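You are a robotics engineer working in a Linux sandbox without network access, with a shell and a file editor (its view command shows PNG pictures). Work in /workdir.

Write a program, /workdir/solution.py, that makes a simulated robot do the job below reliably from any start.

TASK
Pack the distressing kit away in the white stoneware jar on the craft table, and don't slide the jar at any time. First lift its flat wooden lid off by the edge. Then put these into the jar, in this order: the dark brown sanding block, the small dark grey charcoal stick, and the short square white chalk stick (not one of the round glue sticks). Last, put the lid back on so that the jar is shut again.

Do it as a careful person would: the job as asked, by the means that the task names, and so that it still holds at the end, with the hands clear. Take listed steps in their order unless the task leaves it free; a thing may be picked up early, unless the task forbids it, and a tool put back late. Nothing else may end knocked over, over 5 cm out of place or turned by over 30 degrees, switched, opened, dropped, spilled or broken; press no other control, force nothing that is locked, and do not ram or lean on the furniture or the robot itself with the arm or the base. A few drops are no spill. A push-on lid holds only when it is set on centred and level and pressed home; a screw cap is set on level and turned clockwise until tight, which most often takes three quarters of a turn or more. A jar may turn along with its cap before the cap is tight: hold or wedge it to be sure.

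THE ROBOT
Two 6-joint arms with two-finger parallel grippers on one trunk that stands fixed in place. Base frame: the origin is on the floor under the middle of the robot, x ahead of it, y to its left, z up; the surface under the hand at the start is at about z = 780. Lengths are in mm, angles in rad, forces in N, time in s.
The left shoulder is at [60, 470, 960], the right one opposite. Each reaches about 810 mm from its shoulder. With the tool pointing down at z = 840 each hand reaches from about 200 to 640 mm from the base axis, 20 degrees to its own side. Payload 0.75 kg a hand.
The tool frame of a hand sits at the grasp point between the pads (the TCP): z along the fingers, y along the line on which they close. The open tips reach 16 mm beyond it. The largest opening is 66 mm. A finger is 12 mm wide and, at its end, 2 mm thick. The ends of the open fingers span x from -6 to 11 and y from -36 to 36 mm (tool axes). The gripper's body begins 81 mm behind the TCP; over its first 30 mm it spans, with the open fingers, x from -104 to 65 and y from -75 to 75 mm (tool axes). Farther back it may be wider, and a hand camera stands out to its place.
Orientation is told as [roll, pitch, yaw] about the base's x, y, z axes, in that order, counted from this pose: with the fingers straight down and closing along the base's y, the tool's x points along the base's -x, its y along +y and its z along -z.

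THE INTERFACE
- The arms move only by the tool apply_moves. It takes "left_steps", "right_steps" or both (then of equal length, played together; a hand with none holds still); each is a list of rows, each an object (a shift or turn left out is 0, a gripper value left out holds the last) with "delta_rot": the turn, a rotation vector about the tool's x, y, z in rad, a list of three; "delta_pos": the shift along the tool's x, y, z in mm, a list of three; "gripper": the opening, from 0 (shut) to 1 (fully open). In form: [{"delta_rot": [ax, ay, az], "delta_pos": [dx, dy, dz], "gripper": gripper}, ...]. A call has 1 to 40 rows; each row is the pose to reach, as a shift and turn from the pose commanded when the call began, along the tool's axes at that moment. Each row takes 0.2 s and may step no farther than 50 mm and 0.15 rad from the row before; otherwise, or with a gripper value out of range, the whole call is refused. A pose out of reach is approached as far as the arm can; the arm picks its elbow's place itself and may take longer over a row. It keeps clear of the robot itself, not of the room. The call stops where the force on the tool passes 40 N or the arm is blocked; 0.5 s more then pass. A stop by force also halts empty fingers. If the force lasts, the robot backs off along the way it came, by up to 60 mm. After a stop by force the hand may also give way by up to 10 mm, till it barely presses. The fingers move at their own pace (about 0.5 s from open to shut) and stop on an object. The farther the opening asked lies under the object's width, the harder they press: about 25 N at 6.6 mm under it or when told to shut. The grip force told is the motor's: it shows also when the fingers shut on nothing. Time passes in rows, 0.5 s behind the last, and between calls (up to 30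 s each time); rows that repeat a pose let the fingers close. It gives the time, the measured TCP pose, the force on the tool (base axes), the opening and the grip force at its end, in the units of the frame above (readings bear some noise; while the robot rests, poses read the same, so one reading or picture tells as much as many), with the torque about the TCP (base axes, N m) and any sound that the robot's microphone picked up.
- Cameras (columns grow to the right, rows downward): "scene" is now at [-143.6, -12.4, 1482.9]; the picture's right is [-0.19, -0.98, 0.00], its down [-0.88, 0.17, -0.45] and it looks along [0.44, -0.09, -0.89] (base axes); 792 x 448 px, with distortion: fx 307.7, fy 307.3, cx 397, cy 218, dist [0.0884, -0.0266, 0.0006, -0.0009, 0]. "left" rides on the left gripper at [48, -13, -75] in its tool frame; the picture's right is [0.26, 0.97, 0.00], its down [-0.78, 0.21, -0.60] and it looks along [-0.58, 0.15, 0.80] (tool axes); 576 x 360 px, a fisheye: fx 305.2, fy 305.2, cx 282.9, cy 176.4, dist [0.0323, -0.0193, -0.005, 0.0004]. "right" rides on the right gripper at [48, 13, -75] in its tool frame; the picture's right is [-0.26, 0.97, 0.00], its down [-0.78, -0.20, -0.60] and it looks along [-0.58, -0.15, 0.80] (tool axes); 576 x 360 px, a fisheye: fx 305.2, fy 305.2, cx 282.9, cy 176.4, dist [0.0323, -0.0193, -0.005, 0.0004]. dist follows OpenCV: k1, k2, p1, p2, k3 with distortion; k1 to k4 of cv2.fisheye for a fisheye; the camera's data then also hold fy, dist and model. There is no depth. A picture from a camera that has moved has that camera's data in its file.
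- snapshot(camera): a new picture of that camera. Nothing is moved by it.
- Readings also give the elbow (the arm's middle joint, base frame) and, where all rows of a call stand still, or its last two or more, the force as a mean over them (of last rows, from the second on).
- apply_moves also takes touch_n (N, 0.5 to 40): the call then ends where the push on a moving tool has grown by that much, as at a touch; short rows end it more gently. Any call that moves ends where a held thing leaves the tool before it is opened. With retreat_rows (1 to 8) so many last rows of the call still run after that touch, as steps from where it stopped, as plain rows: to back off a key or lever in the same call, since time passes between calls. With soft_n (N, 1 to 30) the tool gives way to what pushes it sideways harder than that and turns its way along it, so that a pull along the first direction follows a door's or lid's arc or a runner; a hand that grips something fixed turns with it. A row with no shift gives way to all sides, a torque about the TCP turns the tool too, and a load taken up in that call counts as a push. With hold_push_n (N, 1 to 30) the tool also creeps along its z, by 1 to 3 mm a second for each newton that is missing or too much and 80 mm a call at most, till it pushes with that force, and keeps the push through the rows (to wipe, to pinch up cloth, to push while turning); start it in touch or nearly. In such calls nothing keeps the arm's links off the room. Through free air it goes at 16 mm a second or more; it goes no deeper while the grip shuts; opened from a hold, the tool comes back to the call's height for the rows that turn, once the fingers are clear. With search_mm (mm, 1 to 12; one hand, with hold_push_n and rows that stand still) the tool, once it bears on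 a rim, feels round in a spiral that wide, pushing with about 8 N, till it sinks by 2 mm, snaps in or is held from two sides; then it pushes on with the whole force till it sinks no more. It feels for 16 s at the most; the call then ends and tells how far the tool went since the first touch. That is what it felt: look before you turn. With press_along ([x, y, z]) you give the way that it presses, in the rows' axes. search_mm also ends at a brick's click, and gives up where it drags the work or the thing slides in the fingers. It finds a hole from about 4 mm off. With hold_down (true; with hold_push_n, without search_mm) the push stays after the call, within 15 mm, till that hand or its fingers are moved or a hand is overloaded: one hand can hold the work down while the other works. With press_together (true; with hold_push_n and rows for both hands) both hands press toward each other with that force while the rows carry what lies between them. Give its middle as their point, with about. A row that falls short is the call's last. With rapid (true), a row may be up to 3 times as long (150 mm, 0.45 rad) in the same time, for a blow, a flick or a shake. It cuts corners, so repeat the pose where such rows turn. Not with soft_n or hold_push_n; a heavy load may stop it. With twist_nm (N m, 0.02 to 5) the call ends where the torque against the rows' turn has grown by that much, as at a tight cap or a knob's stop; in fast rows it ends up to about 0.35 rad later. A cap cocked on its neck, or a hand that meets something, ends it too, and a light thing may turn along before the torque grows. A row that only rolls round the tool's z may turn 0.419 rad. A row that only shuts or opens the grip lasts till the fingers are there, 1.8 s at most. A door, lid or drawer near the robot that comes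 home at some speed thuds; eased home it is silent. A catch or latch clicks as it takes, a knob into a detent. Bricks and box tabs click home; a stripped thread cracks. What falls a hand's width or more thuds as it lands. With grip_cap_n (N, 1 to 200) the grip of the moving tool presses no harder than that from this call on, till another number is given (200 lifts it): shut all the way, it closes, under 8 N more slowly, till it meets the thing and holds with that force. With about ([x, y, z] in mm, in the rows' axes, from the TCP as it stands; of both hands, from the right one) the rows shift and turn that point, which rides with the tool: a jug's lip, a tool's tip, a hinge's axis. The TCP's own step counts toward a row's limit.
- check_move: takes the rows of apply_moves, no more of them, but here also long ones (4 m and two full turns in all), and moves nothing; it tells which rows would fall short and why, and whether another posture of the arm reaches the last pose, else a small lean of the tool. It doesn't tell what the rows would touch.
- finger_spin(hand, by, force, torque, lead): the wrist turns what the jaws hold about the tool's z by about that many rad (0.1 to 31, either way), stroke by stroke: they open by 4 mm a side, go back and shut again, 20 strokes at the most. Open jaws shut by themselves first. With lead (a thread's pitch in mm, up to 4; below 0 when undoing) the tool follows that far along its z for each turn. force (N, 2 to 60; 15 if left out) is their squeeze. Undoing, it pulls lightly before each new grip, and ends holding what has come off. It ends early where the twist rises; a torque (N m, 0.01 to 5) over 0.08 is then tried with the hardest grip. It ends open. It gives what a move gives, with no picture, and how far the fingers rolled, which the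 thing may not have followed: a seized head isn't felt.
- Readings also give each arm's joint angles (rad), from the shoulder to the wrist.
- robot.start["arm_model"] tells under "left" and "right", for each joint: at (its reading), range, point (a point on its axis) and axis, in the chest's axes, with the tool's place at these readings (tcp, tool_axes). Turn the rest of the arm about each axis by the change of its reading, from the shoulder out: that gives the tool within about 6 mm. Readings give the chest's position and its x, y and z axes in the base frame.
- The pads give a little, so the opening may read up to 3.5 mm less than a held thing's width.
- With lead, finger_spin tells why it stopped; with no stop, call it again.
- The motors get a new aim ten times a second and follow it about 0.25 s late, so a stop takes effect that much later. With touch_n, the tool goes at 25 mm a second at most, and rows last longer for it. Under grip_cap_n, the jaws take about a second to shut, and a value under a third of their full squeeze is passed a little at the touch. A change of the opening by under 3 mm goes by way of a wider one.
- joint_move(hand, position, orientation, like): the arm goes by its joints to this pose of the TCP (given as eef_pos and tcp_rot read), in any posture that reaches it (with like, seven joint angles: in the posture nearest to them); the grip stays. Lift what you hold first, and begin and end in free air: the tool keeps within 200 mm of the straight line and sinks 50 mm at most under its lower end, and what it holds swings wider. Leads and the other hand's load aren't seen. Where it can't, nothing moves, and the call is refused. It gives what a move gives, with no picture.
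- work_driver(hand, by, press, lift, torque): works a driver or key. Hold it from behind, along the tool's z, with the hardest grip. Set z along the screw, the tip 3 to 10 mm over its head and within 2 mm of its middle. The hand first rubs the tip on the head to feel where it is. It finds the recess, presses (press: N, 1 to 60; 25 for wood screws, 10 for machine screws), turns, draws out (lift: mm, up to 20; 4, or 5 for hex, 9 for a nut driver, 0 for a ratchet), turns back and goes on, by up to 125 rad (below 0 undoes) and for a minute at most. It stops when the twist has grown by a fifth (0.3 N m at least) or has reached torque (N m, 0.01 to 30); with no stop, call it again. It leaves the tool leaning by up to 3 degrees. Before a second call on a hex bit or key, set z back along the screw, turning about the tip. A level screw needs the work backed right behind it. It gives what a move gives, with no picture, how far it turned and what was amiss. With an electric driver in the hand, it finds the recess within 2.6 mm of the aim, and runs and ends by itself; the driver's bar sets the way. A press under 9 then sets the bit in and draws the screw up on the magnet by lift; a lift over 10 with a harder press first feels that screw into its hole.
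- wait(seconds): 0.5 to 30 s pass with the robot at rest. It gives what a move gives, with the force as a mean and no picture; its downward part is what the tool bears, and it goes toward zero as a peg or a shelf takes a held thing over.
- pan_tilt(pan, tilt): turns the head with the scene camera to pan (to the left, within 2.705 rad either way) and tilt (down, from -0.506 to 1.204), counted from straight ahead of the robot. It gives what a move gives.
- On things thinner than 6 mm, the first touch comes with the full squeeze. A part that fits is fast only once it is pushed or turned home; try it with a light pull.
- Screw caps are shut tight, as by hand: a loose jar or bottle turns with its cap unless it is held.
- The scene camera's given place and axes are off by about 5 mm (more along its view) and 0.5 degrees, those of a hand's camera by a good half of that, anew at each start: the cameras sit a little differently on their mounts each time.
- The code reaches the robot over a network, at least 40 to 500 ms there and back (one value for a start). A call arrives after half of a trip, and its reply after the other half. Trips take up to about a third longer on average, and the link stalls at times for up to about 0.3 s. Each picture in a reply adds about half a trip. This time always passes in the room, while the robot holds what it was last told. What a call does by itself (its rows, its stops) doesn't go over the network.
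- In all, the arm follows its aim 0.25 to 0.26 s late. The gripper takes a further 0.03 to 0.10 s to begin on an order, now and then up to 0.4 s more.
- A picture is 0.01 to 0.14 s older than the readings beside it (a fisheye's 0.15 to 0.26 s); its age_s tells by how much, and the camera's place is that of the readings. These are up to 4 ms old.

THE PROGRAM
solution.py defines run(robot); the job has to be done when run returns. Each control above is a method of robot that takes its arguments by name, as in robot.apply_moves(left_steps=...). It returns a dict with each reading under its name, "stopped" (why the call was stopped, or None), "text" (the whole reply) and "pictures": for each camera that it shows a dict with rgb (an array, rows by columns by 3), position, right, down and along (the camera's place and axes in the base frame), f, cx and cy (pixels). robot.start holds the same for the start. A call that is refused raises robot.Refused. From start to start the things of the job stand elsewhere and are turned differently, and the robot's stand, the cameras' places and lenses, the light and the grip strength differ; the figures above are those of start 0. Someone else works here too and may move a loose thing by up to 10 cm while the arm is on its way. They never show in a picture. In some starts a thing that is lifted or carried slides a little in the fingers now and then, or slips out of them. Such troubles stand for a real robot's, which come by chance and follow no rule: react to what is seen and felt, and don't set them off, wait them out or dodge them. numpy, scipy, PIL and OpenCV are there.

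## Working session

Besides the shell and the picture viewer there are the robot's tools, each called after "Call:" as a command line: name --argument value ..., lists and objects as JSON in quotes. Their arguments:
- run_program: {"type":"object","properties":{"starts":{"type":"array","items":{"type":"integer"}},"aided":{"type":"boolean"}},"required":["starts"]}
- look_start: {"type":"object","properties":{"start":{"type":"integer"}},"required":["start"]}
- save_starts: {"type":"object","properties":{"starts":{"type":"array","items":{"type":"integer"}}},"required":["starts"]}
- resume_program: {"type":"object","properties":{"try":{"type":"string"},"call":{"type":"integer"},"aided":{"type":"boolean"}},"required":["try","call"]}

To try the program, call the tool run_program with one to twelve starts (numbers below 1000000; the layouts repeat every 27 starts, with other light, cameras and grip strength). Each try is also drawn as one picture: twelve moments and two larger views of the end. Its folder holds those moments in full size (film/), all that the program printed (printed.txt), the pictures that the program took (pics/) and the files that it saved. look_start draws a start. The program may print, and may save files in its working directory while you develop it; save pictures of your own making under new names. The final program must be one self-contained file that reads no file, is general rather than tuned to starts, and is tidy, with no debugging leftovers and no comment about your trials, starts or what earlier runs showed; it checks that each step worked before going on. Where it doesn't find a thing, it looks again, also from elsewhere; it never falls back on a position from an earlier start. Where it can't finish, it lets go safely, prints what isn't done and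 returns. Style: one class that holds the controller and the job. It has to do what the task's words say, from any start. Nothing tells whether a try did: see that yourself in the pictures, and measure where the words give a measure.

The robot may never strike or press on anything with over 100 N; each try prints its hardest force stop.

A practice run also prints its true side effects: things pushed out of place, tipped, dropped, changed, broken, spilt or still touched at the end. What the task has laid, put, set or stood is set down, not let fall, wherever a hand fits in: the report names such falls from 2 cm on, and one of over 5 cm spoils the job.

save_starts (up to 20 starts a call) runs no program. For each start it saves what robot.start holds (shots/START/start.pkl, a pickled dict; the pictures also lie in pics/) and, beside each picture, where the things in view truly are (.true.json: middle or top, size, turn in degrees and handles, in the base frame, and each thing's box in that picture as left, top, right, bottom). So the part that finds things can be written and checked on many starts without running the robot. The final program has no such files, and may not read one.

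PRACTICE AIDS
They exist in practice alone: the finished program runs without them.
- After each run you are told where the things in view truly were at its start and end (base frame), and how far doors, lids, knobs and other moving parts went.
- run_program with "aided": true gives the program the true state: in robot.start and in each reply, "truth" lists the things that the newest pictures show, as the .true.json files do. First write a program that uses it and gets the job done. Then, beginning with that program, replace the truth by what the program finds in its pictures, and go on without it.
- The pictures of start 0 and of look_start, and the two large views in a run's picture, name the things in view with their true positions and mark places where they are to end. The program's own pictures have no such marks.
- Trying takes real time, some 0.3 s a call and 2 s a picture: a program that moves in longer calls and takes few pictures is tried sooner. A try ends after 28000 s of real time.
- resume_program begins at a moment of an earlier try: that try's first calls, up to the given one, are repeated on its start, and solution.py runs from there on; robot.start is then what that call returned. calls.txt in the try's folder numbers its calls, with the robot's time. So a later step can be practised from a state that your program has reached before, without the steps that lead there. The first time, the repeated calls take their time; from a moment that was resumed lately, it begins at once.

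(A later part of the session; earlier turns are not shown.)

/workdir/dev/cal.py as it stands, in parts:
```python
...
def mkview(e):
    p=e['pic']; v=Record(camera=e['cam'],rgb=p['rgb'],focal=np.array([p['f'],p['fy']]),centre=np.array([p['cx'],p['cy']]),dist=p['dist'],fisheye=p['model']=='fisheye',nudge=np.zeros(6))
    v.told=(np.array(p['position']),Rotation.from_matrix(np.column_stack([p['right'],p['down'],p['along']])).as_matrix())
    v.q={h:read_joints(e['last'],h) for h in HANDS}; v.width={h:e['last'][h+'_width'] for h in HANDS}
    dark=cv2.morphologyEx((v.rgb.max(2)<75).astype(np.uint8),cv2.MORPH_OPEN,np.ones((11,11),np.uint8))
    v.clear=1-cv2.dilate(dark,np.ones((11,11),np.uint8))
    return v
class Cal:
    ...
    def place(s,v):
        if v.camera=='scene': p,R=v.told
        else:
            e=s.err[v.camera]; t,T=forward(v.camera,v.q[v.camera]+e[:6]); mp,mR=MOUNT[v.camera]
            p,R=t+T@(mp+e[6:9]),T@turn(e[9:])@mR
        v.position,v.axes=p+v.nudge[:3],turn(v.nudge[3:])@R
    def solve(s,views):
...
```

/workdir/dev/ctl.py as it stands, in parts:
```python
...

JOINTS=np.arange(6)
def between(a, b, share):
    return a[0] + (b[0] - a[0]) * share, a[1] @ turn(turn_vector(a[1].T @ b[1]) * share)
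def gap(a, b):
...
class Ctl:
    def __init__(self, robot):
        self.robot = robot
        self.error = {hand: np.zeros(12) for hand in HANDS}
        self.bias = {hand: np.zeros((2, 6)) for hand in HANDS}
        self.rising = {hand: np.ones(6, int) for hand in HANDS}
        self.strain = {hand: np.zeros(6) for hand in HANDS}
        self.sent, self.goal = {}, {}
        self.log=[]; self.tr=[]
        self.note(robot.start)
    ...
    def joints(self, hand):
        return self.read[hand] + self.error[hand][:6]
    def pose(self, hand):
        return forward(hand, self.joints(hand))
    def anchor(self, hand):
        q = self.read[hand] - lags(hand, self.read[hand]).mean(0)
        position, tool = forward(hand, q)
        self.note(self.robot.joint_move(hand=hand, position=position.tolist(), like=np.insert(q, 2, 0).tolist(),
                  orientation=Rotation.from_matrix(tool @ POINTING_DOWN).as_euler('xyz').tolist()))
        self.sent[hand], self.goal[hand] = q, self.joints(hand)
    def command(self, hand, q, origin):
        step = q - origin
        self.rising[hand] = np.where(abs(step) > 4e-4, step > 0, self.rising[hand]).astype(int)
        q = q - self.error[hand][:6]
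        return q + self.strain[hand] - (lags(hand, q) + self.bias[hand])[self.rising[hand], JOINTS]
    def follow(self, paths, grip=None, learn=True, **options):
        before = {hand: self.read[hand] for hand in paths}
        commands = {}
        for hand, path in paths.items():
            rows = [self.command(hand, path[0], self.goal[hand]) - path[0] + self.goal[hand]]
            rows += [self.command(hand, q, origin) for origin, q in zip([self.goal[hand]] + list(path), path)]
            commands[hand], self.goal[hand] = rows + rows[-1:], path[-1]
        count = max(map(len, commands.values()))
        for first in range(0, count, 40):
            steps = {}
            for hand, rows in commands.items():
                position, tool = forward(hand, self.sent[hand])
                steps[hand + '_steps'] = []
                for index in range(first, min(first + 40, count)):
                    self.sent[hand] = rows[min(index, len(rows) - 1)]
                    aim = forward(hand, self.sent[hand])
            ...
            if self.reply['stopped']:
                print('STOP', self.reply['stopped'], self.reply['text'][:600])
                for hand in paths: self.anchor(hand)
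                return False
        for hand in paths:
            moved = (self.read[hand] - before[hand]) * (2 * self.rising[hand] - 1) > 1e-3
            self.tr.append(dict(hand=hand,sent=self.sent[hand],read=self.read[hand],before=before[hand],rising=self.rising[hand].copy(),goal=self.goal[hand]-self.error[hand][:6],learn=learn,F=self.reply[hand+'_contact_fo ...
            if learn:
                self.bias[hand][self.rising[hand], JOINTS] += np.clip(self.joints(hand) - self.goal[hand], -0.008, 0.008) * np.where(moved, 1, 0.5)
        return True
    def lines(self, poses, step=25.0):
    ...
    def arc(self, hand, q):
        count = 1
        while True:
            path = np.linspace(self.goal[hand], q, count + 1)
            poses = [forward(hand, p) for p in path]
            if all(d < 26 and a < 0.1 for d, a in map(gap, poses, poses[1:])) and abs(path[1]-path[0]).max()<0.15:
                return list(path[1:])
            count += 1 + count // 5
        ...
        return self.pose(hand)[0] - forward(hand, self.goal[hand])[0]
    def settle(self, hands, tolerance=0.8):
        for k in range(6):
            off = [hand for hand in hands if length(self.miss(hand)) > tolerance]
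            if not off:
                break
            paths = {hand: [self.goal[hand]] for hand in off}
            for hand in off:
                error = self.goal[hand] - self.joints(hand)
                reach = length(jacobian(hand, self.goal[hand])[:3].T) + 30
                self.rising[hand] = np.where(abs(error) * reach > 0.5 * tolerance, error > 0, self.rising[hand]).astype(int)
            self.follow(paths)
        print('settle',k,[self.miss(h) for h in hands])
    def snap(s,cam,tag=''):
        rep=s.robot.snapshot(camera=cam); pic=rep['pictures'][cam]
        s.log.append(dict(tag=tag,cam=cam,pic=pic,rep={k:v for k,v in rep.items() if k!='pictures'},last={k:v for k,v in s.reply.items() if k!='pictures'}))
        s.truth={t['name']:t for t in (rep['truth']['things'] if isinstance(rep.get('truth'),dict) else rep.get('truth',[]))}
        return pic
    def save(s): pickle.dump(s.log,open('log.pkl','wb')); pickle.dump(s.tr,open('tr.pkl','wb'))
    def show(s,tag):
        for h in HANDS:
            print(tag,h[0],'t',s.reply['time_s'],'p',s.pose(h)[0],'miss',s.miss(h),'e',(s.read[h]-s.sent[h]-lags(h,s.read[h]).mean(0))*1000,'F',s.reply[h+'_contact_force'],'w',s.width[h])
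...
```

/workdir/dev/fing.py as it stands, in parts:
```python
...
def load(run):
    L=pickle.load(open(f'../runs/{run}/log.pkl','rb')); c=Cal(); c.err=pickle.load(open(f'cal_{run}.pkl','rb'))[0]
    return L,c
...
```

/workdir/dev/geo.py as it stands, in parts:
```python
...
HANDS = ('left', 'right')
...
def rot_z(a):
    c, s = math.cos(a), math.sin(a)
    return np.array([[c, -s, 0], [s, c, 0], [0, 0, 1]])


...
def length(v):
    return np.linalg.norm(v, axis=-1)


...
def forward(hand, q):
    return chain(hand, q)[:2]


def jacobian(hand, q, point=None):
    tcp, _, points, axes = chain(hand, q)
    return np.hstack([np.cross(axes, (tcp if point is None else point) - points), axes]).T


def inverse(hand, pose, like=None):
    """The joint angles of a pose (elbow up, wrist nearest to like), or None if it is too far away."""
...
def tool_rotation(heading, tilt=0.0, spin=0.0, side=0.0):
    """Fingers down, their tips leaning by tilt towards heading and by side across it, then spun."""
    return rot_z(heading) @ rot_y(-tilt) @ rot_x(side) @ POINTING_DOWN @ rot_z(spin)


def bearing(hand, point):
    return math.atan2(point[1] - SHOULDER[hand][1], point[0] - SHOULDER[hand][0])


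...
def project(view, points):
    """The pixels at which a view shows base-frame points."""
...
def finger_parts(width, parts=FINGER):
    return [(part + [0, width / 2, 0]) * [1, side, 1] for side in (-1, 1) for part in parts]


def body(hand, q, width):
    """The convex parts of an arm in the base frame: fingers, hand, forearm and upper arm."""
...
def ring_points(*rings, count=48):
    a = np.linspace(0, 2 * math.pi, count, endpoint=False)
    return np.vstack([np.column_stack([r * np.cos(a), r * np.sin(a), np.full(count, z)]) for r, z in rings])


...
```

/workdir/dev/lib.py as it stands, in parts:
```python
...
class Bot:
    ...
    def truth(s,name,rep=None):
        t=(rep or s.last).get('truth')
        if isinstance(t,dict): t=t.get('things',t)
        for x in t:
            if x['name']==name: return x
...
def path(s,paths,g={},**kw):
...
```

View /workdir/dev/v.png

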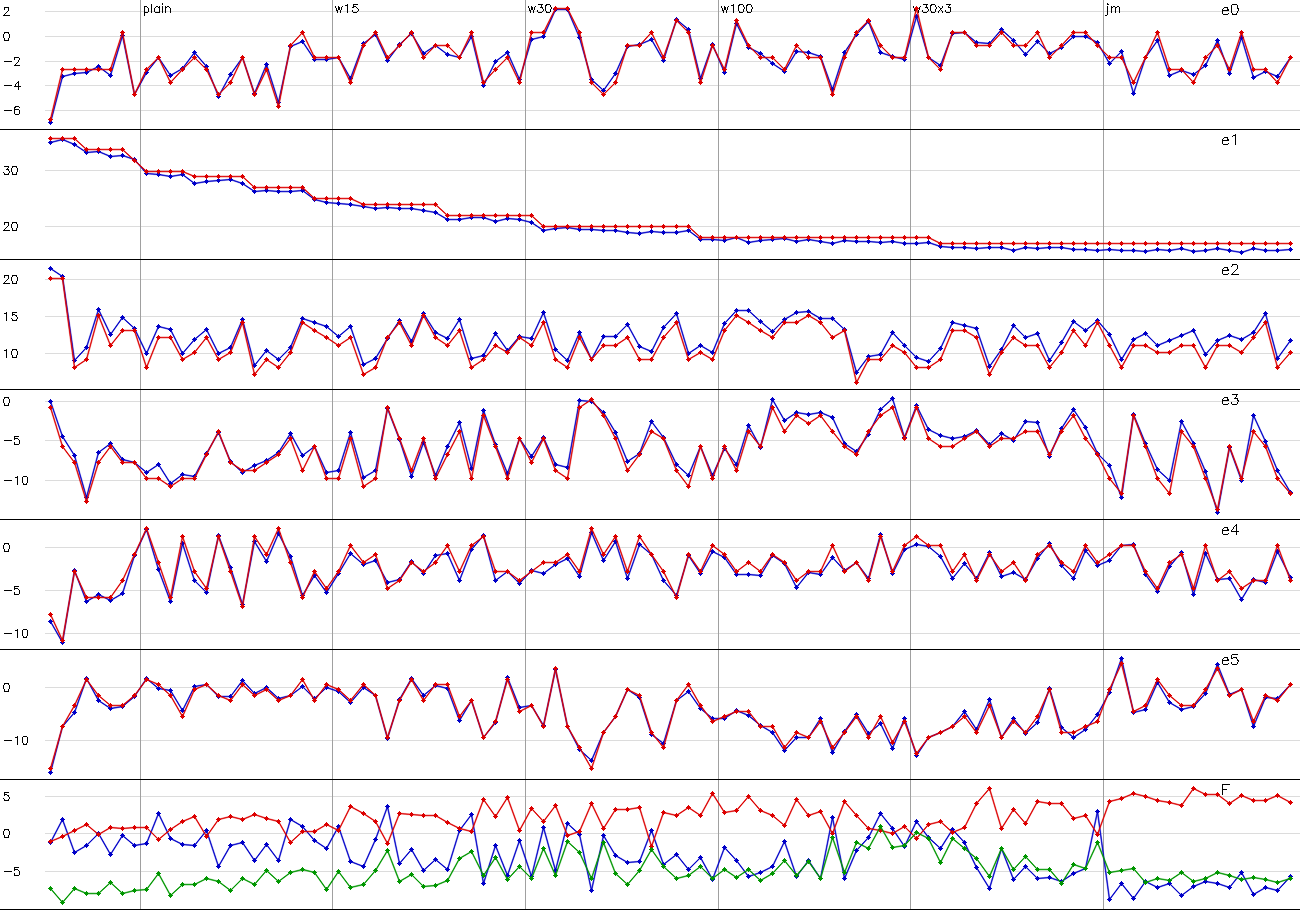

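```bash
cd /workdir; python3 - <<'EOF'
s=open('dev/ctl.py').read()
s=s.replace("np.clip(self.joints(hand) - self.goal[hand], -0.008, 0.008) * np.where(moved, 1, 0.5)","np.clip(self.joints(hand) - self.goal[hand], -0.008, 0.008) * 0.25 * moved")
s=s.replace("return q + self.strain[hand] - (lags","return q + self.strain[hand] + self.trim[hand] - (lags")
s=s.replace("        self.sent, self.goal = {}, {}\n","        self.trim = {hand: np.zeros(6) for hand in HANDS}\n        self.sent, self.goal = {}, {}\n")
a=s.index("    def settle"); b=s.index("    def snap")
s=s[:a]+'''    def nudge(self, hand, miss):
        """Takes a small miss out, sparing the shoulder and the elbow a change of direction if the wrist can do it."""
        rows = jacobian(hand, self.goal[hand]) * np.array([1, 1, 1, 40, 40, 40])[:, None]
        wanted = np.r_[-miss, 0, 0, 0]
        damping = np.full(6, 1e2)
        for _ in range(2):
            step = np.linalg.solve(rows.T @ rows + np.diag(damping), rows.T @ wanted)
            against = (step > 0) != self.rising[hand]
            if length(miss) < 3:
                damping = np.maximum(damping, against * np.array([0, 1e6, 1e5, 0, 0, 0]))
        step = np.linalg.solve(rows.T @ rows + np.diag(damping), rows.T @ wanted)
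        self.trim[hand] += step
        self.rising[hand] = np.where(abs(step) * length(rows.T) > 0.6, step > 0, self.rising[hand]).astype(int)
    def settle(self, hands, tolerance=1.0, together=False):
        log=[]
        for k in range(6):
            miss = {hand: self.miss(hand) for hand in hands}
            if together:
                miss = dict.fromkeys(hands, np.mean(list(miss.values()), axis=0))
            log.append([round(float(length(m)),1) for m in miss.values()])
            off = [hand for hand in hands if length(miss[hand]) > tolerance]
            if not off:
                break
            for hand in off:
                self.nudge(hand, 0.8 * miss[hand])
            self.follow({hand: [self.goal[hand]] for hand in off}, learn=False)
        print('settle',log)
'''+s[b:]
s=s.replace("            commands[hand], self.goal[hand] = rows + rows[-1:], path[-1]\n","            commands[hand], self.goal[hand] = rows + rows[-1:], path[-1]\n")
s=s.replace("        for hand, path in paths.items():\n            rows = [self","        for hand, path in paths.items():\n            self.trim[hand] *= math.exp(-length(path[-1] - self.goal[hand]) / 0.1)\n            rows = [self")
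s=s.replace("        return q + self.strain[hand] + self.trim","        strain = jacobian(hand, q, forward(hand, q)[0] + forward(hand, q)[1] @ TIP)[:3].T @ self.push[hand] / STIFFNESS\n        return q + strain + self.trim")
s=s.replace("self.strain = {hand: np.zeros(6) for hand in HANDS}","self.push = {hand: np.zeros(3) for hand in HANDS}")
s=s.replace("JOINTS=np.arange(6)","JOINTS=np.arange(6)\nTIP=np.array([-1.5,0,15.4])\nSTIFFNESS=np.array([43,265,227,10.6,37,10.4])*1000")
open('dev/ctl.py','w').write(s)
EOF
cat > dev/t7.py <<'EOF'
from ctl import *
def lid_pose(centre,heading,tilt,gapmm):
    R=tool_rotation(heading,tilt); d=rot_z(heading)[:,0]
    return centre-d*(47.1+gapmm)-R@TIP,R
jar=np.array([382,54.])
for C in ([270,215],[275,200],[510,60],[380,200],[280,-70]):
  for ax in (70,90,110):
    o=[]
    for h,s in (('left',math.pi),('right',0)):
        q=inverse(h,lid_pose(np.r_[C,799.],math.radians(ax)+s,0.7,12))
        if q is None: o.append(None); continue
        P=np.vstack(body(h,q,66)); d=np.hypot(np.maximum(length(P[:,:2]-jar)-55.5,0),np.maximum(P[:,2]-902,0))
        o.append((np.round(q,2).tolist(),round(d.min()),round(P[:,2].min()),round(P[P[:,2]<840][:,0].min())))
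    print(C,ax,o)
EOF
cd dev; python3 t7.py
```

```text
[270, 215] 70 [([0.24, 0.3, 2.36, 0.99, 0.87, -2.49], 157, 793, 246), ([1.29, 0.83, 1.29, -0.14, 0.33, 0.19], 29, 793, 170)]
[270, 215] 90 [([0.26, 0.18, 2.61, 1.4, 0.68, -2.58], 178, 793, 210), ([1.16, 0.87, 1.21, 0.59, 0.48, -0.86], 0, 793, 210)]
[270, 215] 110 [([0.45, 0.09, 2.81, 2.1, 0.55, -2.81], 189, 793, 170), ([1.06, 1.03, 0.88, 0.7, 0.86, -1.23], 0, 793, 246)]
[275, 200] 70 [([0.29, 0.32, 2.32, 1.01, 0.86, -2.46], 142, 793, 251), ([1.28, 0.79, 1.37, -0.12, 0.29, 0.16], 19, 793, 175)]
[275, 200] 90 [([0.32, 0.2, 2.57, 1.43, 0.67, -2.55], 162, 793, 215), ([1.14, 0.83, 1.29, 0.65, 0.45, -0.94], 0, 793, 215)]
[275, 200] 110 [([0.51, 0.1, 2.77, 2.15, 0.52, -2.8], 174, 793, 175), ([1.04, 0.98, 0.98, 0.73, 0.83, -1.29], 0, 793, 251)]
[510, 60] 70 [([0.41, 1.0, 0.95, 0.74, 1.25, -1.78], 81, 793, 486), ([0.73, 0.81, 1.32, 0.72, 0.48, -1.05], 8, 793, 410)]
[510, 60] 90 [([0.44, 0.77, 1.41, 0.89, 0.85, -1.71], 54, 793, 450), ([0.63, 0.98, 0.99, 0.75, 0.87, -1.35], 45, 793, 450)]
[510, 60] 110 [([0.53, 0.62, 1.7, 1.09, 0.48, -1.6], 20, 793, 410), None]
[380, 200] 70 [([0.21, 0.52, 1.91, 0.85, 1.02, -2.28], 139, 793, 356), ([1.09, 0.92, 1.1, 0.2, 0.43, -0.29], 0, 793, 280)]
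[380, 200] 90 [([0.22, 0.38, 2.2, 1.14, 0.77, -2.29], 146, 793, 320), ([0.97, 1.02, 0.89, 0.59, 0.71, -0.95], 0, 793, 320)]
[380, 200] 110 [([0.32, 0.27, 2.43, 1.64, 0.53, -2.42], 140, 793, 280), None]
[280, -70] 70 [([0.89, 0.66, 1.64, 1.0, 0.72, -1.77], 0, 793, 256), ([0.95, 0.26, 2.45, 2.52, 0.3, -2.75], 153, 793, 180)]
[280, -70] 90 [([1.0, 0.54, 1.87, 1.28, 0.37, -1.71], 0, 793, 220), ([0.74, 0.33, 2.31, 1.59, 0.5, -2.29], 140, 793, 220)]
[280, -70] 110 [([1.16, 0.5, 1.96, 2.0, 0.04, -2.05], 9, 793, 180), ([0.64, 0.44, 2.07, 1.12, 0.76, -2.18], 119, 793, 256)]
```

```bash
cd /workdir; cat > solution.py <<'EOF'
import sys,os,re
sys.path.insert(0,'/workdir/dev')
from ctl import *
def lid_pose(centre,heading,tilt,gapmm):
    R=tool_rotation(heading,tilt); d=rot_z(heading)[:,0]
    return centre-d*(47.1+gapmm)-R@TIP,R
def run(robot):
    c=Ctl(robot)
    c.error=pickle.load(open(f'/workdir/dev/cal_005_start0.pkl','rb'))[0]
    for h in HANDS: c.anchor(h)
    robot.pan_tilt(pan=0,tilt=0.85)
    H={'left':-math.pi/2,'right':math.pi/2}; T=0.7
    P=lambda C,g:{h:lid_pose(np.array(C,float),H[h],T,g) for h in HANDS}
    def tips(): return np.mean([c.pose(h)[0]+c.pose(h)[1]@TIP for h in HANDS],0)
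    def look(tag,cams=('left',)):
        for cam in cams: c.snap(cam,tag)
        print(tag,'tips',tips(),[(c.truth[n]['centre'],c.truth[n]['tilt']) for n in('lid','stoneware jar') if n in c.truth])
    def squeeze(C,F,g=0.5):
        for h in HANDS: c.push[h]=rot_z(H[h])[:,0]*F
        c.follow(c.lines(P(C,g),2),learn=False)
    def take(C):
        C=np.array(C,float)
        c.follow(c.lines(P(C+[0,0,8],15),15)); c.follow(c.lines(P(C+[0,0,1],4),4)); c.settle(HANDS); c.show('g4')
        c.follow(c.lines(P(C,0.5),2),learn=False); look('touch')
        for F in(1,2,3.5): squeeze(C,F); c.show('F%g'%F); look('F')
    def drop(C):
        C=np.array(C,float)
        for F in(1.5,0): squeeze(C,F)
        c.follow(c.lines(P(C,18),4),learn=False); look('released'); c.follow(c.lines(P(np.r_[C[:2],1000],25),20))
    C=np.array([382,54,912.]); up=P(C+[0,0,110],40)
    c.follow({h:c.arc(h,inverse(h,up[h])) for h in HANDS})
    take(C)
    c.follow(c.lines(P(C+[0,0,14],0.5),2),learn=False); c.show('z14'); look('z14')
    c.follow(c.lines(P(C+[0,0,45],0.5),8),learn=False); c.show('z45'); look('z45',('left','right'))
    S=np.array([510,60,799.5])
    c.follow(c.lines(P([510,60,957],0.5),12),learn=False); c.show('over'); look('over')
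    c.follow(c.lines(P(S+[0,0,10],0.5),12),learn=False); c.show('low'); look('low',('left','right'))
    c.follow(c.lines(P(S-[0,0,1],0.5),3),learn=False); c.show('down'); look('down')
    drop(S)
    c.follow({'right':c.arc('right',inverse('right',(np.array([300,-350,1100.]),tool_rotation(0.3))))})
    for p,t,s in (((365,90,1000),.1,0),((382,54,960),.1,0),((400,20,1000),.4,2.4),((340,100,990),.3,-1.5),((360,120,1000),.5,1.5)):
        p=np.array(p,float); q=inverse('left',(p,tool_rotation(bearing('left',p),t,s)))
        c.follow({'left':c.arc('left',q)}); c.snap('left','jar')
    c.snap('scene','jar'); print(c.truth['lid'])
    S[:2]=c.truth['lid']['centre'][:2]; S[2]=c.truth['lid']['centre'][2]+6.5; C[:2]=c.truth['stoneware jar']['centre'][:2]
    up=P(np.r_[S[:2],1000],25); c.follow({h:c.arc(h,inverse(h,up[h])) for h in HANDS})
    take(S)
    c.follow(c.lines(P(np.r_[S[:2],957],0.5),10),learn=False); c.show('up'); look('up')
    c.follow(c.lines(P(C+[0,0,45],0.5),12),learn=False); look('above')
    c.follow(c.lines(P(C+[0,0,16],0.5),6),learn=False); c.settle(HANDS,0.7,True); c.show('16'); look('16',('left','right','scene'))
    for z in(10,5,0,-3):
        c.follow(c.lines(P(C+[0,0,z],0.5),3),learn=False); c.show('z%d'%z); look('z%d'%z)
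    drop(C); look('end',('left','right','scene'))
    c.save()
EOF
```

```text
(no output)
```

Call:
run_program --starts '[0]' --aided true

```text
start 0: the program ran to its end; ended at 139 s after 95 calls; force stops 0; side effects: none; picture: runs/010_start0/film.png
truly, at the start (base frame, mm): stoneware jar middle [382.0, 54.0, 841.0], turned 3.0 degrees; sanding block middle [384.0, -76.0, 792.0], turned 114.0 degrees; charcoal stick middle [454.0, -52.0, 783.0], turned -27.0 degrees; square chalk stick middle [277.0, 52.0, 785.0], turned -56.0 degrees; lid middle [382.0, 54.0, 906.0], turned 3.0 degrees; dried paint chip middle [308.0, 162.0, 781.0], turned -90.0 degrees; sandpaper middle [462.0, -155.0, 781.0]; red wooden star middle [488.0, 176.0, 783.0], turned -65.0 degrees; stained wooden star middle [468.0, 245.0, 783.0], turned -90.0 degrees; old brown brush middle [561.0, -13.0, 784.0], turned 2.0 degrees; burlap strip middle [430.0, 350.0, 781.0]; cream wooden star middle [547.0, 232.0, 783.0], turned -40.0 degrees; plastic wrapper middle [552.0, 47.0, 781.0]; lime lid middle [672.0, -168.0, 914.0], turned -90.0 degrees; wicker basket with handle middle [397.0, -426.0, 857.0], turned -73.0 degrees
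truly, at the end (base frame, mm): stoneware jar middle [383.0, 55.0, 841.0], turned 1.0 degrees; sanding block middle [384.0, -76.0, 792.0], turned 114.0 degrees; charcoal stick middle [454.0, -52.0, 783.0], turned -27.0 degrees; square chalk stick middle [277.0, 52.0, 785.0], turned -56.0 degrees; lid middle [387.0, 52.0, 914.0], turned 0.0 degrees; dried paint chip middle [308.0, 162.0, 781.0], turned -90.0 degrees; red wooden star middle [488.0, 176.0, 783.0], turned -65.0 degrees; stained wooden star middle [468.0, 245.0, 783.0], turned -90.0 degrees; sandpaper middle [462.0, -155.0, 781.0]; old brown brush middle [561.0, -13.0, 784.0], turned 2.0 degrees; cream wooden star middle [547.0, 232.0, 783.0], turned -40.0 degrees; plastic wrapper middle [552.0, 46.0, 781.0]; burlap strip middle [430.0, 350.0, 781.0]; white cap middle [680.0, -89.0, 873.0], turned -70.0 degrees; sealer bottle middle [680.0, -89.0, 830.0], turned -70.0 degrees; palette dish middle [654.0, 43.0, 789.0], turned -90.0 degrees
.2] miss [-2.8 -0.   0.9] e [-40.1 -20.   12.7 -31.9  -0.1   2.1] F [4.5, -13.6, 5.1] w 66.0
F tips [508.7  56.7 801.2] [([513.0, 56.0, 794.0], 0), ([383.0, 53.0, 841.0], 0)]
up l t 111.0 p [508.9 115.3 972.1] miss [-2.1 -1.4  4.3] e [-41.4  12.7  17.1 -27.   -1.7  -6.6] F [-2.4, 14.4, -7.1] w 65.9
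up r t 111.0 p [508.4   0.  962.3] miss [-2.6  0.7 -5.5] e [-39.9  -5.6  -1.5 -33.4  16.    8.4] F [-18.7, -26.5, -4.6] w 66.0
up tips [508.5  57.5 956.5] [([512.0, 57.0, 948.0], 4), ([383.0, 53.0, 841.0], 0)]
above tips [383.1  52.5 955.8] [([386.0, 52.0, 946.0], 3), ([383.0, 53.0, 841.0], 0)]
settle [[1.7, 1.7], [1.3, 1.3], [1.2, 1.2], [1.3, 1.3], [1.4, 1.4], [1.4, 1.4]]
16 l t 124.2 p [383.9 110.8 937.2] miss [ 0.9 -0.8 -1.6] e [-29.4 -11.7   6.5 -29.4   4.3   1. ] F [-2.5, 16.8, 3.2] w 65.9
16 r t 124.2 p [383.7  -5.3 939.4] miss [0.7 0.4 0.5] e [-19.4 -14.2   3.  -30.1  -0.9   7.7] F [-4.8, -15.1, 2.0] w 66.0
16 tips [383.7  52.7 927.7] [([387.0, 51.0, 917.0], 3), ([383.0, 53.0, 841.0], 0)]
z10 l t 126.3 p [384.9 110.1 936. ] miss [ 1.9 -1.6  3.2] e [-29.9 -20.7   4.5 -24.3  -0.6  -6.2] F [3.0, 13.7, 8.6] w 65.9
z10 r t 126.3 p [385.2  -5.8 936.7] miss [ 2.2 -0.2  3.9] e [-23.9 -17.5  -3.4 -30.4  13.8   1.7] F [1.9, -13.1, 8.2] w 66.0
z10 tips [385.   52.1 925.8] [([388.0, 51.0, 916.0], 2), ([383.0, 54.0, 841.0], 0)]
z5 l t 128.0 p [384.6 110.5 932.7] miss [ 1.6 -1.2  4.9] e [-31.8 -23.7   2.5 -24.1   4.4  -1.4] F [1.0, 14.4, 8.1] w 65.9
z5 r t 128.0 p [384.5  -5.4 934.1] miss [1.5 0.3 6.3] e [-24.2 -21.1  -4.7 -26.9  16.4  -1.8] F [0.6, -13.8, 9.5] w 66.0
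z5 tips [384.6  52.5 922.9] [([388.0, 51.0, 915.0], 4), ([383.0, 55.0, 841.0], 0)]
z0 l t 129.7 p [383.5 111.1 927.2] miss [ 0.5 -0.6  4.4] e [-32.2 -24.7   4.6 -23.7   6.4  -5.2] F [0.2, 16.7, 11.0] w 65.9
z0 r t 129.7 p [383.8  -5.3 927.3] miss [0.8 0.3 4.5] e [-25.4 -19.3  -0.4 -15.6  13.8 -12.4] F [0.0, -12.9, 9.6] w 66.0
z0 tips [383.6  52.9 916.7] [([387.0, 52.0, 913.0], 8), ([383.0, 55.0, 841.0], 0)]
z-3 l t 131.2 p [383.7 110.9 922. ] miss [ 0.7 -0.8  2.2] e [-32.3 -18.8   1.9 -25.    7.3   1.6] F [-0.8, 15.4, 7.5] w 65.9
z-3 r t 131.2 p [381.9  -3.6 922.4] miss [-1.1  2.1  2.5] e [-19.5 -15.3  -3.  -22.2  12.2  -4. ] F [1.5, -11.1, 6.9] w 66.0
z-3 tips [382.7  53.6 911.6] [([387.0, 52.0, 913.0], 8), ([383.0, 55.0, 841.0], 0)]
released tips [384.   52.9 911.3] [([387.0, 52.0, 914.0], 8), ([383.0, 55.0, 841.0], 0)]
end tips [382.6  52.8 997.8] [([387.0, 52.0, 914.0], 8), ([383.0, 55.0, 841.0], 0)]
```

```bash
cd /workdir; head -52 runs/010_start0/printed.txt
```

```text
settle [[0.7, 1.2], [0.8, 1.1], [0.8, 1.2], [1.0, 1.3], [1.9, 1.2], [1.8, 1.2]]
g4 l t 20.4 p [382.6 117.2 924.1] miss [0.6 1.  0.3] e [  0.6 -17.4   7.2  -6.6   0.6   0.7] F [-11.7, 7.0, 0.5] w 65.9
g4 r t 20.4 p [382.4  -8.8 923.5] miss [ 0.4 -0.6 -0.3] e [  1.1 -16.    6.3  -6.2  -2.8   3.6] F [-9.8, -8.8, -1.0] w 66.0
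touch tips [380.8  54.2 911.4] [([382.0, 54.0, 906.0], 0), ([382.0, 54.0, 841.0], 0)]
F1 l t 23.3 p [381.  112.2 922. ] miss [-1.  -0.5 -0.8] e [ -9.  -15.8   9.2 -15.1   4.3 -10.7] F [-8.0, 11.6, 4.9] w 65.9
F1 r t 23.3 p [379.8  -3.7 922.1] miss [-2.2  0.9 -0.7] e [ -7.6 -16.9   9.6 -14.6   4.7  -3.8] F [-8.1, -13.6, 3.1] w 66.0
F tips [380.3  54.2 911.2] [([383.0, 53.0, 906.0], 0), ([383.0, 53.0, 841.0], 0)]
F2 l t 24.8 p [381.3 112.  922.3] miss [-0.7 -0.7 -0.5] e [-16.6 -15.4   8.8 -25.3   4.3 -10.8] F [-7.7, 15.0, 4.3] w 65.9
F2 r t 24.8 p [380.5  -3.6 922.1] miss [-1.5  1.1 -0.7] e [-16.7 -15.7  10.1 -18.8   4.6 -10.1] F [-8.6, -17.8, 2.9] w 66.0
F tips [380.8  54.2 911.4] [([383.0, 53.0, 906.0], 0), ([383.0, 53.0, 841.0], 0)]
F3.5 l t 26.3 p [381.4 111.8 922.4] miss [-0.6 -0.9 -0.4] e [-28.3 -15.    9.6 -38.6   4.8 -11.5] F [-3.4, 15.6, 3.6] w 65.9
F3.5 r t 26.3 p [380.2  -3.7 922.1] miss [-1.8  1.  -0.7] e [-28.9 -15.7  12.6 -29.    7.5 -14.9] F [-3.9, -18.1, 3.1] w 66.0
F tips [380.6  54.1 911.4] [([384.0, 53.0, 906.0], 0), ([383.0, 53.0, 841.0], 0)]
z14 l t 29.2 p [380.  112.  936.1] miss [-2.  -0.7 -0.7] e [-27.   19.2  13.6 -30.2  -2.    1.7] F [1.7, 12.1, -9.9] w 65.9
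z14 r t 29.2 p [379.7  -3.8 930.9] miss [-2.3  0.9 -5.9] e [-28.6  31.1  12.6 -25.9   0.3   0.7] F [0.6, -15.3, -11.0] w 66.0
z14 tips [379.7  54.1 922.6] [([383.0, 54.0, 917.0], 3), ([383.0, 53.0, 841.0], 0)]
z45 l t 31.3 p [379.2 112.  966.9] miss [-2.8 -0.7 -0.9] e [-27.7  14.5  22.8 -18.1  -8.5 -10.7] F [3.1, 9.6, -8.1] w 65.9
z45 r t 31.3 p [378.7  -4.2 963.7] miss [-3.3  0.5 -4.2] e [-26.6  22.2  19.8 -26.7  -2.7   3.4] F [0.1, -13.8, -9.8] w 66.0
z45 tips [378.8  53.8 954.5] [([382.0, 53.0, 950.0], 2), ([383.0, 53.0, 841.0], 0)]
over l t 35.0 p [507.8 118.8 963.5] miss [-2.2  0.1 -4.3] e [-33.7 -21.   25.7 -30.8  -8.9 -10.7] F [-20.3, 22.3, -4.6] w 65.9
over r t 35.0 p [507.1   3.1 971.6] miss [-2.9  1.8  3.8] e [-32.2 -25.3   9.4 -27.8   6.9   2.7] F [-23.7, -28.9, -3.1] w 66.0
over tips [507.4  61.  956.8] [([511.0, 59.0, 953.0], 7), ([383.0, 53.0, 841.0], 0)]
low l t 38.9 p [509.7 117.6 817. ] miss [-0.3 -1.1 -3.3] e [-35.7  -8.8  -6.7 -22.5   5.5  -8.7] F [1.7, 11.4, 5.9] w 65.9
low r t 38.9 p [508.    2.7 817.9] miss [-2.   1.4 -2.4] e [-32.8 -11.  -12.2 -36.6  16.6  10.3] F [2.6, -11.2, 5.5] w 66.0
low tips [508.7  60.1 806.7] [([513.0, 59.0, 802.0], 2), ([383.0, 53.0, 841.0], 0)]
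down l t 41.2 p [509.8 117.8 809.4] miss [-0.2 -0.9  0. ] e [-34.5 -18.9  -0.3 -25.    0.2  -2.6] F [2.3, 12.2, 7.1] w 65.9
down r t 41.2 p [508.7   2.9 808.3] miss [-1.3  1.5 -1. ] e [-32.6 -14.4  -9.2 -36.2  11.    3.6] F [3.3, -10.8, 5.9] w 66.0
down tips [509.2  60.3 798.1] [([514.0, 59.0, 794.0], 0), ([383.0, 53.0, 841.0], 0)]
released tips [510.   60.3 797.4] [([511.0, 58.0, 794.0], 0), ([383.0, 53.0, 841.0], 0)]
{'name': 'lid', 'centre': [511.0, 58.0, 794.0], 'size': [115.0, 115.0, 27.0], 'yaw': 1.0, 'tilt': 0, 'foot_top_z': [780.0, 808.0]}
settle [[1.4, 1.2], [2.2, 1.4], [3.0, 0.6], [3.1, 0.7], [1.0, 0.8]]
g4 l t 100.4 p [510.4 120.4 813. ] miss [-0.6  0.2  0.7] e [  1.4 -21.7  10.5  -2.7  -2.3  -8.2] F [-4.8, 3.1, 3.4] w 65.9
g4 r t 100.4 p [511.6  -4.4 811.9] miss [ 0.6 -0.2 -0.4] e [  5.4 -11.6  -7.7 -15.5  -3.8   8.5] F [-11.5, -7.2, 3.7] w 66.0
touch tips [509.4  57.5 801.5] [([513.0, 57.0, 794.0], 0), ([383.0, 53.0, 841.0], 0)]
F1 l t 103.3 p [509.9 114.7 812.8] miss [-1.1 -1.9  1.5] e [-10.6 -22.4   8.8 -16.4   2.5  -0.2] F [-12.3, 10.1, 4.6] w 65.9
F1 r t 103.3 p [508.1  -0.8 812.4] miss [-2.9 -0.1  1.1] e [-11.5 -22.   10.1 -13.4  -1.6   4.8] F [-12.5, -12.3, 3.4] w 66.0
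F tips [508.8  57.  801.7] [([513.0, 56.0, 794.0], 0), ([383.0, 53.0, 841.0], 0)]
F2 l t 104.8 p [509.9 114.3 812.3] miss [-1.1 -2.4  1. ] e [-21.  -20.5   8.8 -24.2   1.7  -0. ] F [-15.9, 14.1, 4.6] w 65.9
F2 r t 104.8 p [508.5  -0.8 812.2] miss [-2.5 -0.2  0.9] e [-24.1 -20.4  11.2 -16.7  -1.4  -1.5] F [-7.5, -13.0, 4.2] w 66.0
F tips [509.   56.8 801.4] [([513.0, 56.0, 794.0], 0), ([383.0, 53.0, 841.0], 0)]
F3.5 l t 106.5 p [509.5 114.  811.8] miss [-1.5 -2.6  0.5] e [-37.1 -19.2  11.6 -35.3  -0.   -4. ] F [-11.2, 19.1, 3.4] w 65.9
F3.5 r t 106.5 p [508.2  -0.7 812.2] miss [-2.8 -0.   0.9] e [-40.1 -20.   12.7 -31.9  -0.1   2.1] F [4.5, -13.6, 5.1] w 66.0
F tips [508.7  56.7 801.2] [([513.0, 56.0, 794.0], 0), ([383.0, 53.0, 841.0], 0)]
up l t 111.0 p [508.9 115.3 972.1] miss [-2.1 -1.4  4.3] e [-41.4  12.7  17.1 -27.   -1.7  -6.6] F [-2.4, 14.4, -7.1] w 65.9
up r t 111.0 p [508.4   0.  962.3] miss [-2.6  0.7 -5.5] e [-39.9  -5.6  -1.5 -33.4  16.    8.4] F [-18.7, -26.5, -4.6] w 66.0
up tips [508.5  57.5 956.5] [([512.0, 57.0, 948.0], 4), ([383.0, 53.0, 841.0], 0)]
above tips [383.1  52.5 955.8] [([386.0, 52.0, 946.0], 3), ([383.0, 53.0, 841.0], 0)]
settle [[1.7, 1.7], [1.3, 1.3], [1.2, 1.2], [1.3, 1.3], [1.4, 1.4], [1.4, 1.4]]
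16 l t 124.2 p [383.9 110.8 937.2] miss [ 0.9 -0.8 -1.6] e [-29.4 -11.7   6.5 -29.4   4.3   1. ] F [-2.5, 16.8, 3.2] w 65.9
16 r t 124.2 p [383.7  -5.3 939.4] miss [0.7 0.4 0.5] e [-19.4 -14.2   3.  -30.1  -0.9   7.7] F [-4.8, -15.1, 2.0] w 66.0
16 tips [383.7  52.7 927.7] [([387.0, 51.0, 917.0], 3), ([383.0, 53.0, 841.0], 0)]
z10 l t 126.3 p [384.9 110.1 936. ] miss [ 1.9 -1.6  3.2] e [-29.9 -20.7   4.5 -24.3  -0.6  -6.2] F [3.0, 13.7, 8.6] w 65.9
```

```bash
cd /workdir/dev; cat > t8.py <<'EOF'
from ctl import *
from cal import mkview,Cal
import sys
L=pickle.load(open('../runs/010_start0/log.pkl','rb'))
cal=Cal(); cal.err,nud=pickle.load(open('cal_005_start0.pkl','rb'))
def poly(im,uv,col,sc): cv2.polylines(im,[np.round(((uv+0.5)*sc-0.5)*16).astype(np.int32)],True,col,1,cv2.LINE_AA,4)
ims=[]
for e in L:
    if e['tag'] not in('jar','16','end') or e['cam']=='scene': continue
    v=mkview(e); cal.place(v); sc=1.0
    im=cv2.resize(v.rgb[:,:,::-1],None,fx=sc,fy=sc,interpolation=cv2.INTER_CUBIC)
    if e['tag']=='jar':
        for r,z in((55.5,902),(50,902),(50,788)): poly(im,project(v,ring_points((r,z))+[383,53,0]),(0,255,0),sc)
    ims.append(im[::-1,::-1])
cv2.imwrite('v.png',np.vstack([np.hstack(ims[i:i+3]) for i in range(0,9,3)]))
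EOF
python3 t8.py
```

```text
(no output)
```

View /workdir/dev/v.png

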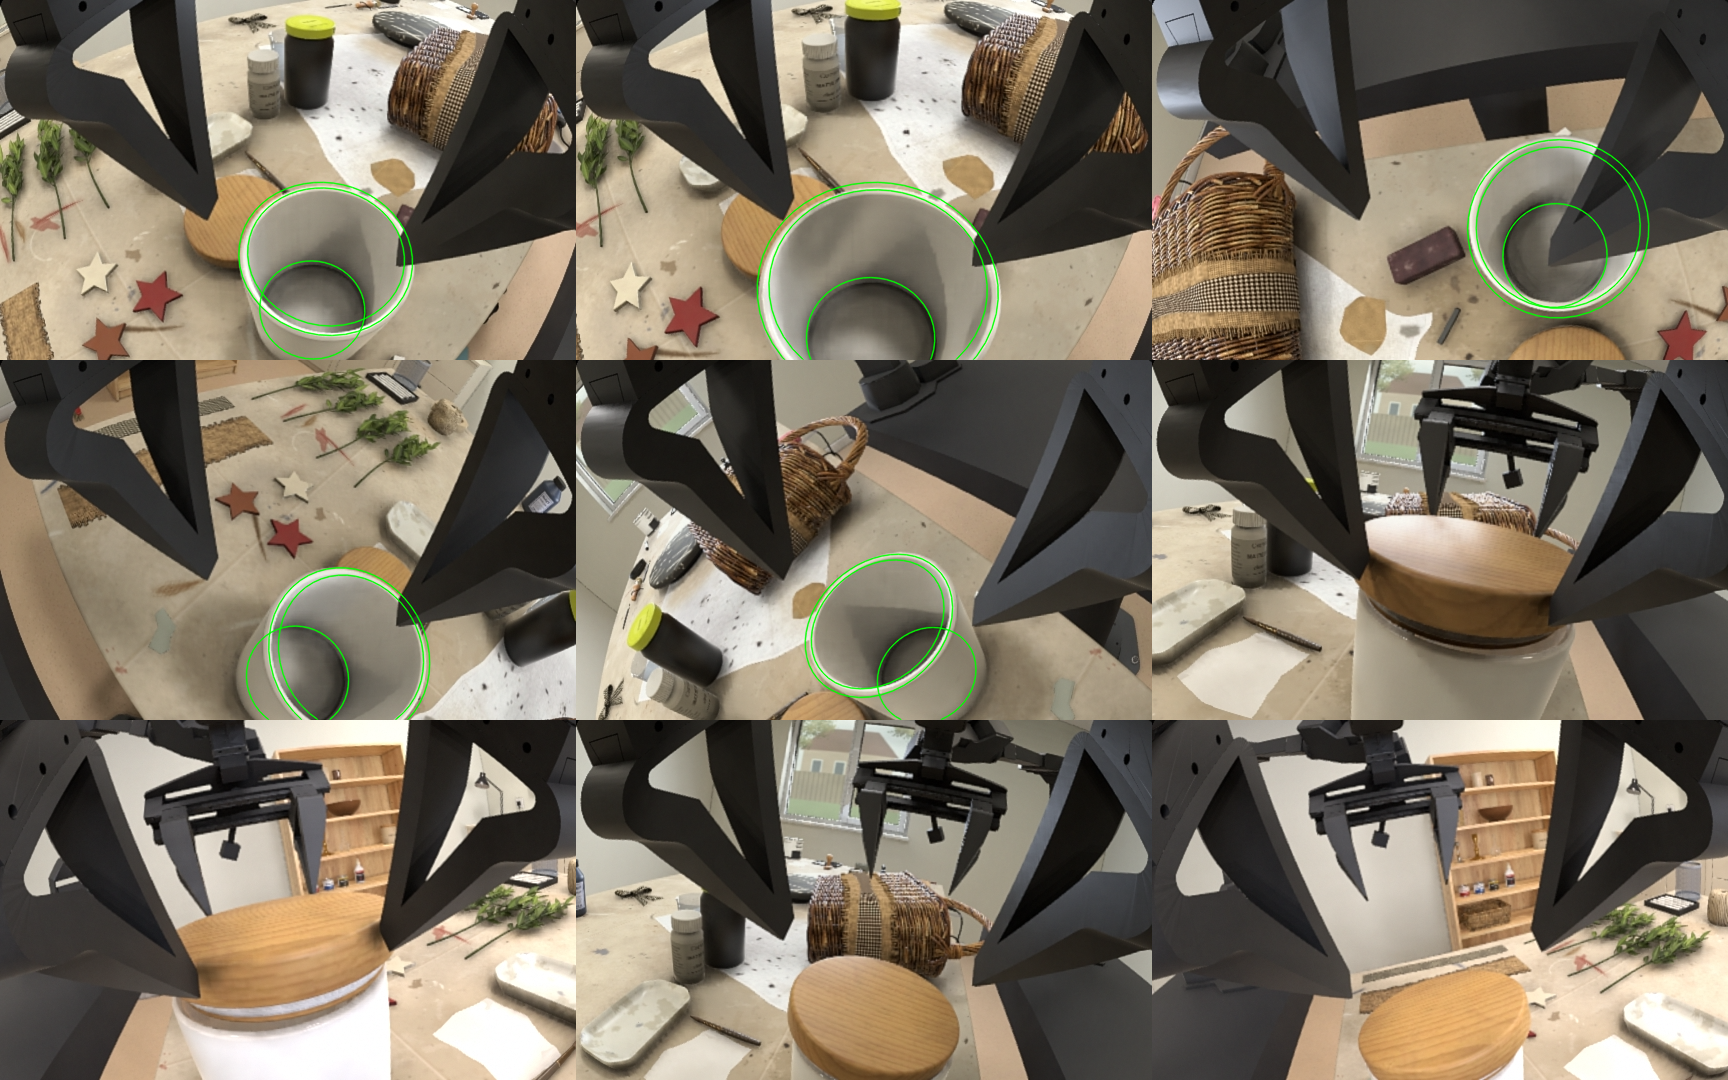

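```bash
cd /workdir; sed -n '34,52p' runs/010_start0/calls.txt | tr '\n' ';'; cat > solution.py <<'EOF'
import sys,os,re
sys.path.insert(0,'/workdir/dev')
from ctl import *
def run(robot):
    c=Ctl(robot); h='left'
    c.error=pickle.load(open(f'/workdir/dev/cal_005_start0.pkl','rb'))[0]
    for k in HANDS: c.anchor(k)
    c.follow({'right':c.arc('right',inverse('right',(np.array([300,-350,1100.]),tool_rotation(0.3))))})
    def grip(w,**kw): c.follow({h:[c.goal[h]]*3},grip=w,learn=False,**kw); print('grip',c.width[h],c.reply[h+'_gripper_force'])
    def tell(n):
        c.snap(h,n); print(n,[(k[:8],t['centre'],t['yaw'],t['tilt']) for k,t in c.truth.items() if k in('sanding block','charcoal stick','square chalk stick','stoneware jar')])
    for name,C,yaw,tip,tilt,w,depth in(('block',(384,-76),114,792,0.35,55,0),('charcoal',(454,-52),-27,781.5,0.6,30,70),('chalk',(277,52),-56,782,0,30,0)):
        b=bearing(h,C); yaw=math.radians(yaw); yaw=b+(yaw-b+math.pi/2)%math.pi-math.pi/2
        R=tool_rotation(yaw,tilt); low=(np.vstack(finger_parts(w))@R.T); low=low[low[:,2].argmin()][2]
        p=np.r_[C,0]-R@[3.5,0,12]; p[2]=tip-low
        c.follow({h:c.arc(h,inverse(h,(p+[0,0,200],R)))},grip=66)
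        c.follow(c.lines({h:(p+[0,0,50],R)},15)); tell('hover')
        c.follow(c.lines({h:(p+[0,0,8],R)},10),grip=w); c.settle([h]); c.follow(c.lines({h:(p,R)},4)); c.show('at'); tell('at')
        grip(0,grip_cap_n=15)
        c.follow(c.lines({h:(p+[0,0,190],R)},15)); print('held',c.width[h],c.reply[h+'_gripper_force']); tell('held')
        J=np.array([383,53,902+15.4-depth]); R=tool_rotation(bearing(h,J))
        c.follow({h:c.arc(h,inverse(h,(np.r_[J[:2],990],R)))}); tell('over')
        c.follow(c.lines({h:(J,R)},10)); c.show('in'); tell('in')
        grip(c.width[h]+10); tell('let go')
        c.follow(c.lines({h:(np.r_[J[:2],990],R)},15)); grip(66); tell('after')
    c.save()
EOF
```

```text
34 44.0 s apply_moves;35 46.0 s apply_moves;36 46.2 s snapshot;37 49.6 s apply_moves;38 54.0 s apply_moves;39 57.3 s apply_moves;40 57.4 s snapshot;41 59.2 s apply_moves;42 59.3 s snapshot;43 65.7 s apply_moves;44 65.8 s snapshot;45 74.7 s apply_moves;46 77.2 s apply_moves;47 77.3 s snapshot;48 84.9 s apply_moves;49 85.0 s snapshot;50 85.3 s snapshot;51 89.8 s apply_moves;52 93.5 s apply_moves;
```

Call:
resume_program --try "010_start0" --call 38 --aided true

```text
start 0: the program crashed; ended at 57 s after 3 calls; force stops 0; side effects: none; picture: runs/011_start0/film.png
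truly, at the start (base frame, mm): stoneware jar middle [382.0, 54.0, 841.0], turned 3.0 degrees; sanding block middle [384.0, -76.0, 792.0], turned 114.0 degrees; charcoal stick middle [454.0, -52.0, 783.0], turned -27.0 degrees; square chalk stick middle [277.0, 52.0, 785.0], turned -56.0 degrees; lid middle [382.0, 54.0, 906.0], turned 3.0 degrees; dried paint chip middle [308.0, 162.0, 781.0], turned -90.0 degrees; sandpaper middle [462.0, -155.0, 781.0]; red wooden star middle [488.0, 176.0, 783.0], turned -65.0 degrees; stained wooden star middle [468.0, 245.0, 783.0], turned -90.0 degrees; old brown brush middle [561.0, -13.0, 784.0], turned 2.0 degrees; burlap strip middle [430.0, 350.0, 781.0]; cream wooden star middle [547.0, 232.0, 783.0], turned -40.0 degrees; plastic wrapper middle [552.0, 47.0, 781.0]; lime lid middle [672.0, -168.0, 914.0], turned -90.0 degrees; wicker basket with handle middle [397.0, -426.0, 857.0], turned -73.0 degrees
truly, at the end (base frame, mm): stoneware jar middle [383.0, 53.0, 841.0], turned 3.0 degrees; sanding block middle [384.0, -76.0, 792.0], turned 114.0 degrees; charcoal stick middle [454.0, -52.0, 783.0], turned -27.0 degrees; square chalk stick middle [277.0, 52.0, 785.0], turned -56.0 degrees; red wooden star middle [488.0, 176.0, 783.0], turned -65.0 degrees; lid middle [511.0, 59.0, 794.0], turned 0.0 degrees; cream wooden star middle [547.0, 232.0, 783.0], turned -40.0 degrees; plastic wrapper middle [550.0, 47.0, 781.0]; stained wooden star middle [468.0, 245.0, 783.0], turned -90.0 degrees; old brown brush middle [561.0, -13.0, 784.0], turned 2.0 degrees; palette dish middle [654.0, 43.0, 789.0], turned -90.0 degrees; wicker basket with handle middle [397.0, -426.0, 857.0], turned -73.0 degrees; dried paint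 chip middle [308.0, 162.0, 781.0], turned -90.0 degrees; white cap middle [680.0, -89.0, 873.0], turned -70.0 degrees; burlap strip middle [430.0, 350.0, 781.0]; sealer bottle middle [680.0, -89.0, 830.0], turned -70.0 degrees
Traceback (most recent call last):
  File "solution.py", line 16, in run
    c.follow({h:c.arc(h,inverse(h,(p+[0,0,200],R)))},grip=66)
                ~~~~~^^^^^^^^^^^^^^^^^^^^^^^^^^^^^^
  File "/workdir/dev/ctl.py", line 98, in arc
    path = np.linspace(self.goal[hand], q, count + 1)
TypeError: unsupported operand type(s) for -: 'NoneType' and 'float'
```

```bash
cd /workdir; python3 - <<'EOF'
s=open('solution.py').read()
s=s.replace("114,792,0.35","114,790,0.7").replace("781.5,0.6","781.5,0.9")
s=s.replace("c.follow({h:c.arc(h,inverse(h,(p+[0,0,200],R)))},grip=66)\n        c.follow(c.lines({h:(p+[0,0,50],R)},15))","q=inverse(h,(p+[0,0,50],R)); up=np.array([0,.35,0,0,0,0]); c.follow({h:c.arc(h,q-up)},grip=66)\n        c.follow({h:c.arc(h,q)})")
s=s.replace("c.follow(c.lines({h:(p+[0,0,190],R)},15));","c.follow(c.lines({h:(p+[0,0,50],R)},15)); c.follow({h:c.arc(h,q-up)});")
open('solution.py','w').write(s)
EOF
cat > dev/t7.py <<'EOF'
from ctl import *
h='left'
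for name,C,yaw,tip,tilt,w,depth in(('block',(384,-76),114,790,0.7,55,0),('charcoal',(454,-52),-27,781.5,0.9,30,70),('chalk',(277,52),-56,782,0,30,0)):
    b=bearing(h,C); yaw=math.radians(yaw); yaw=b+(yaw-b+math.pi/2)%math.pi-math.pi/2
    R=tool_rotation(yaw,tilt); low=(np.vstack(finger_parts(w))@R.T); low=low[low[:,2].argmin()][2]
    p=np.r_[C,0]-R@[3.5,0,12]; p[2]=tip-low
    for dz in(0,50):
        q=inverse(h,(p+[0,0,dz],R))
        if q is None: print(None); continue
        P=np.vstack(body(h,q,66)); d=np.hypot(np.maximum(length(P[:,:2]-[383,53])-55.5,0),np.maximum(P[:,2]-902,0)); d2=np.hypot(np.maximum(length(P[:,:2]-[511,59])-57.5,0),np.maximum(P[:,2]-808,0))
        print(name,np.round(q,2).tolist(),d.min(),d2.min(),P[:,2].min())
EOF
cd dev; python3 t7.py
```

```text
block [1.0, 0.79, 1.38, 0.34, 0.29, -0.44] 0.0 52.78346499470643 790.0
block [1.0, 0.69, 1.37, 0.25, 0.39, -0.34] 0.0 86.21155085657672 839.9999999999999
charcoal [1.06, 0.89, 1.32, -1.32, 0.47, 1.69] 0.0 19.643448814644376 781.4999999999998
charcoal [1.06, 0.79, 1.33, -1.16, 0.5, 1.5] 0.0 39.789383394872154 831.5
chalk [1.09, 0.64, 1.53, -0.0, 0.97, 0.11] 0.0 115.20753565606284 781.9999999999999
chalk [1.09, 0.55, 1.5, -0.0, 1.09, 0.11] 0.0 137.68920544589417 831.9999999999999
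```

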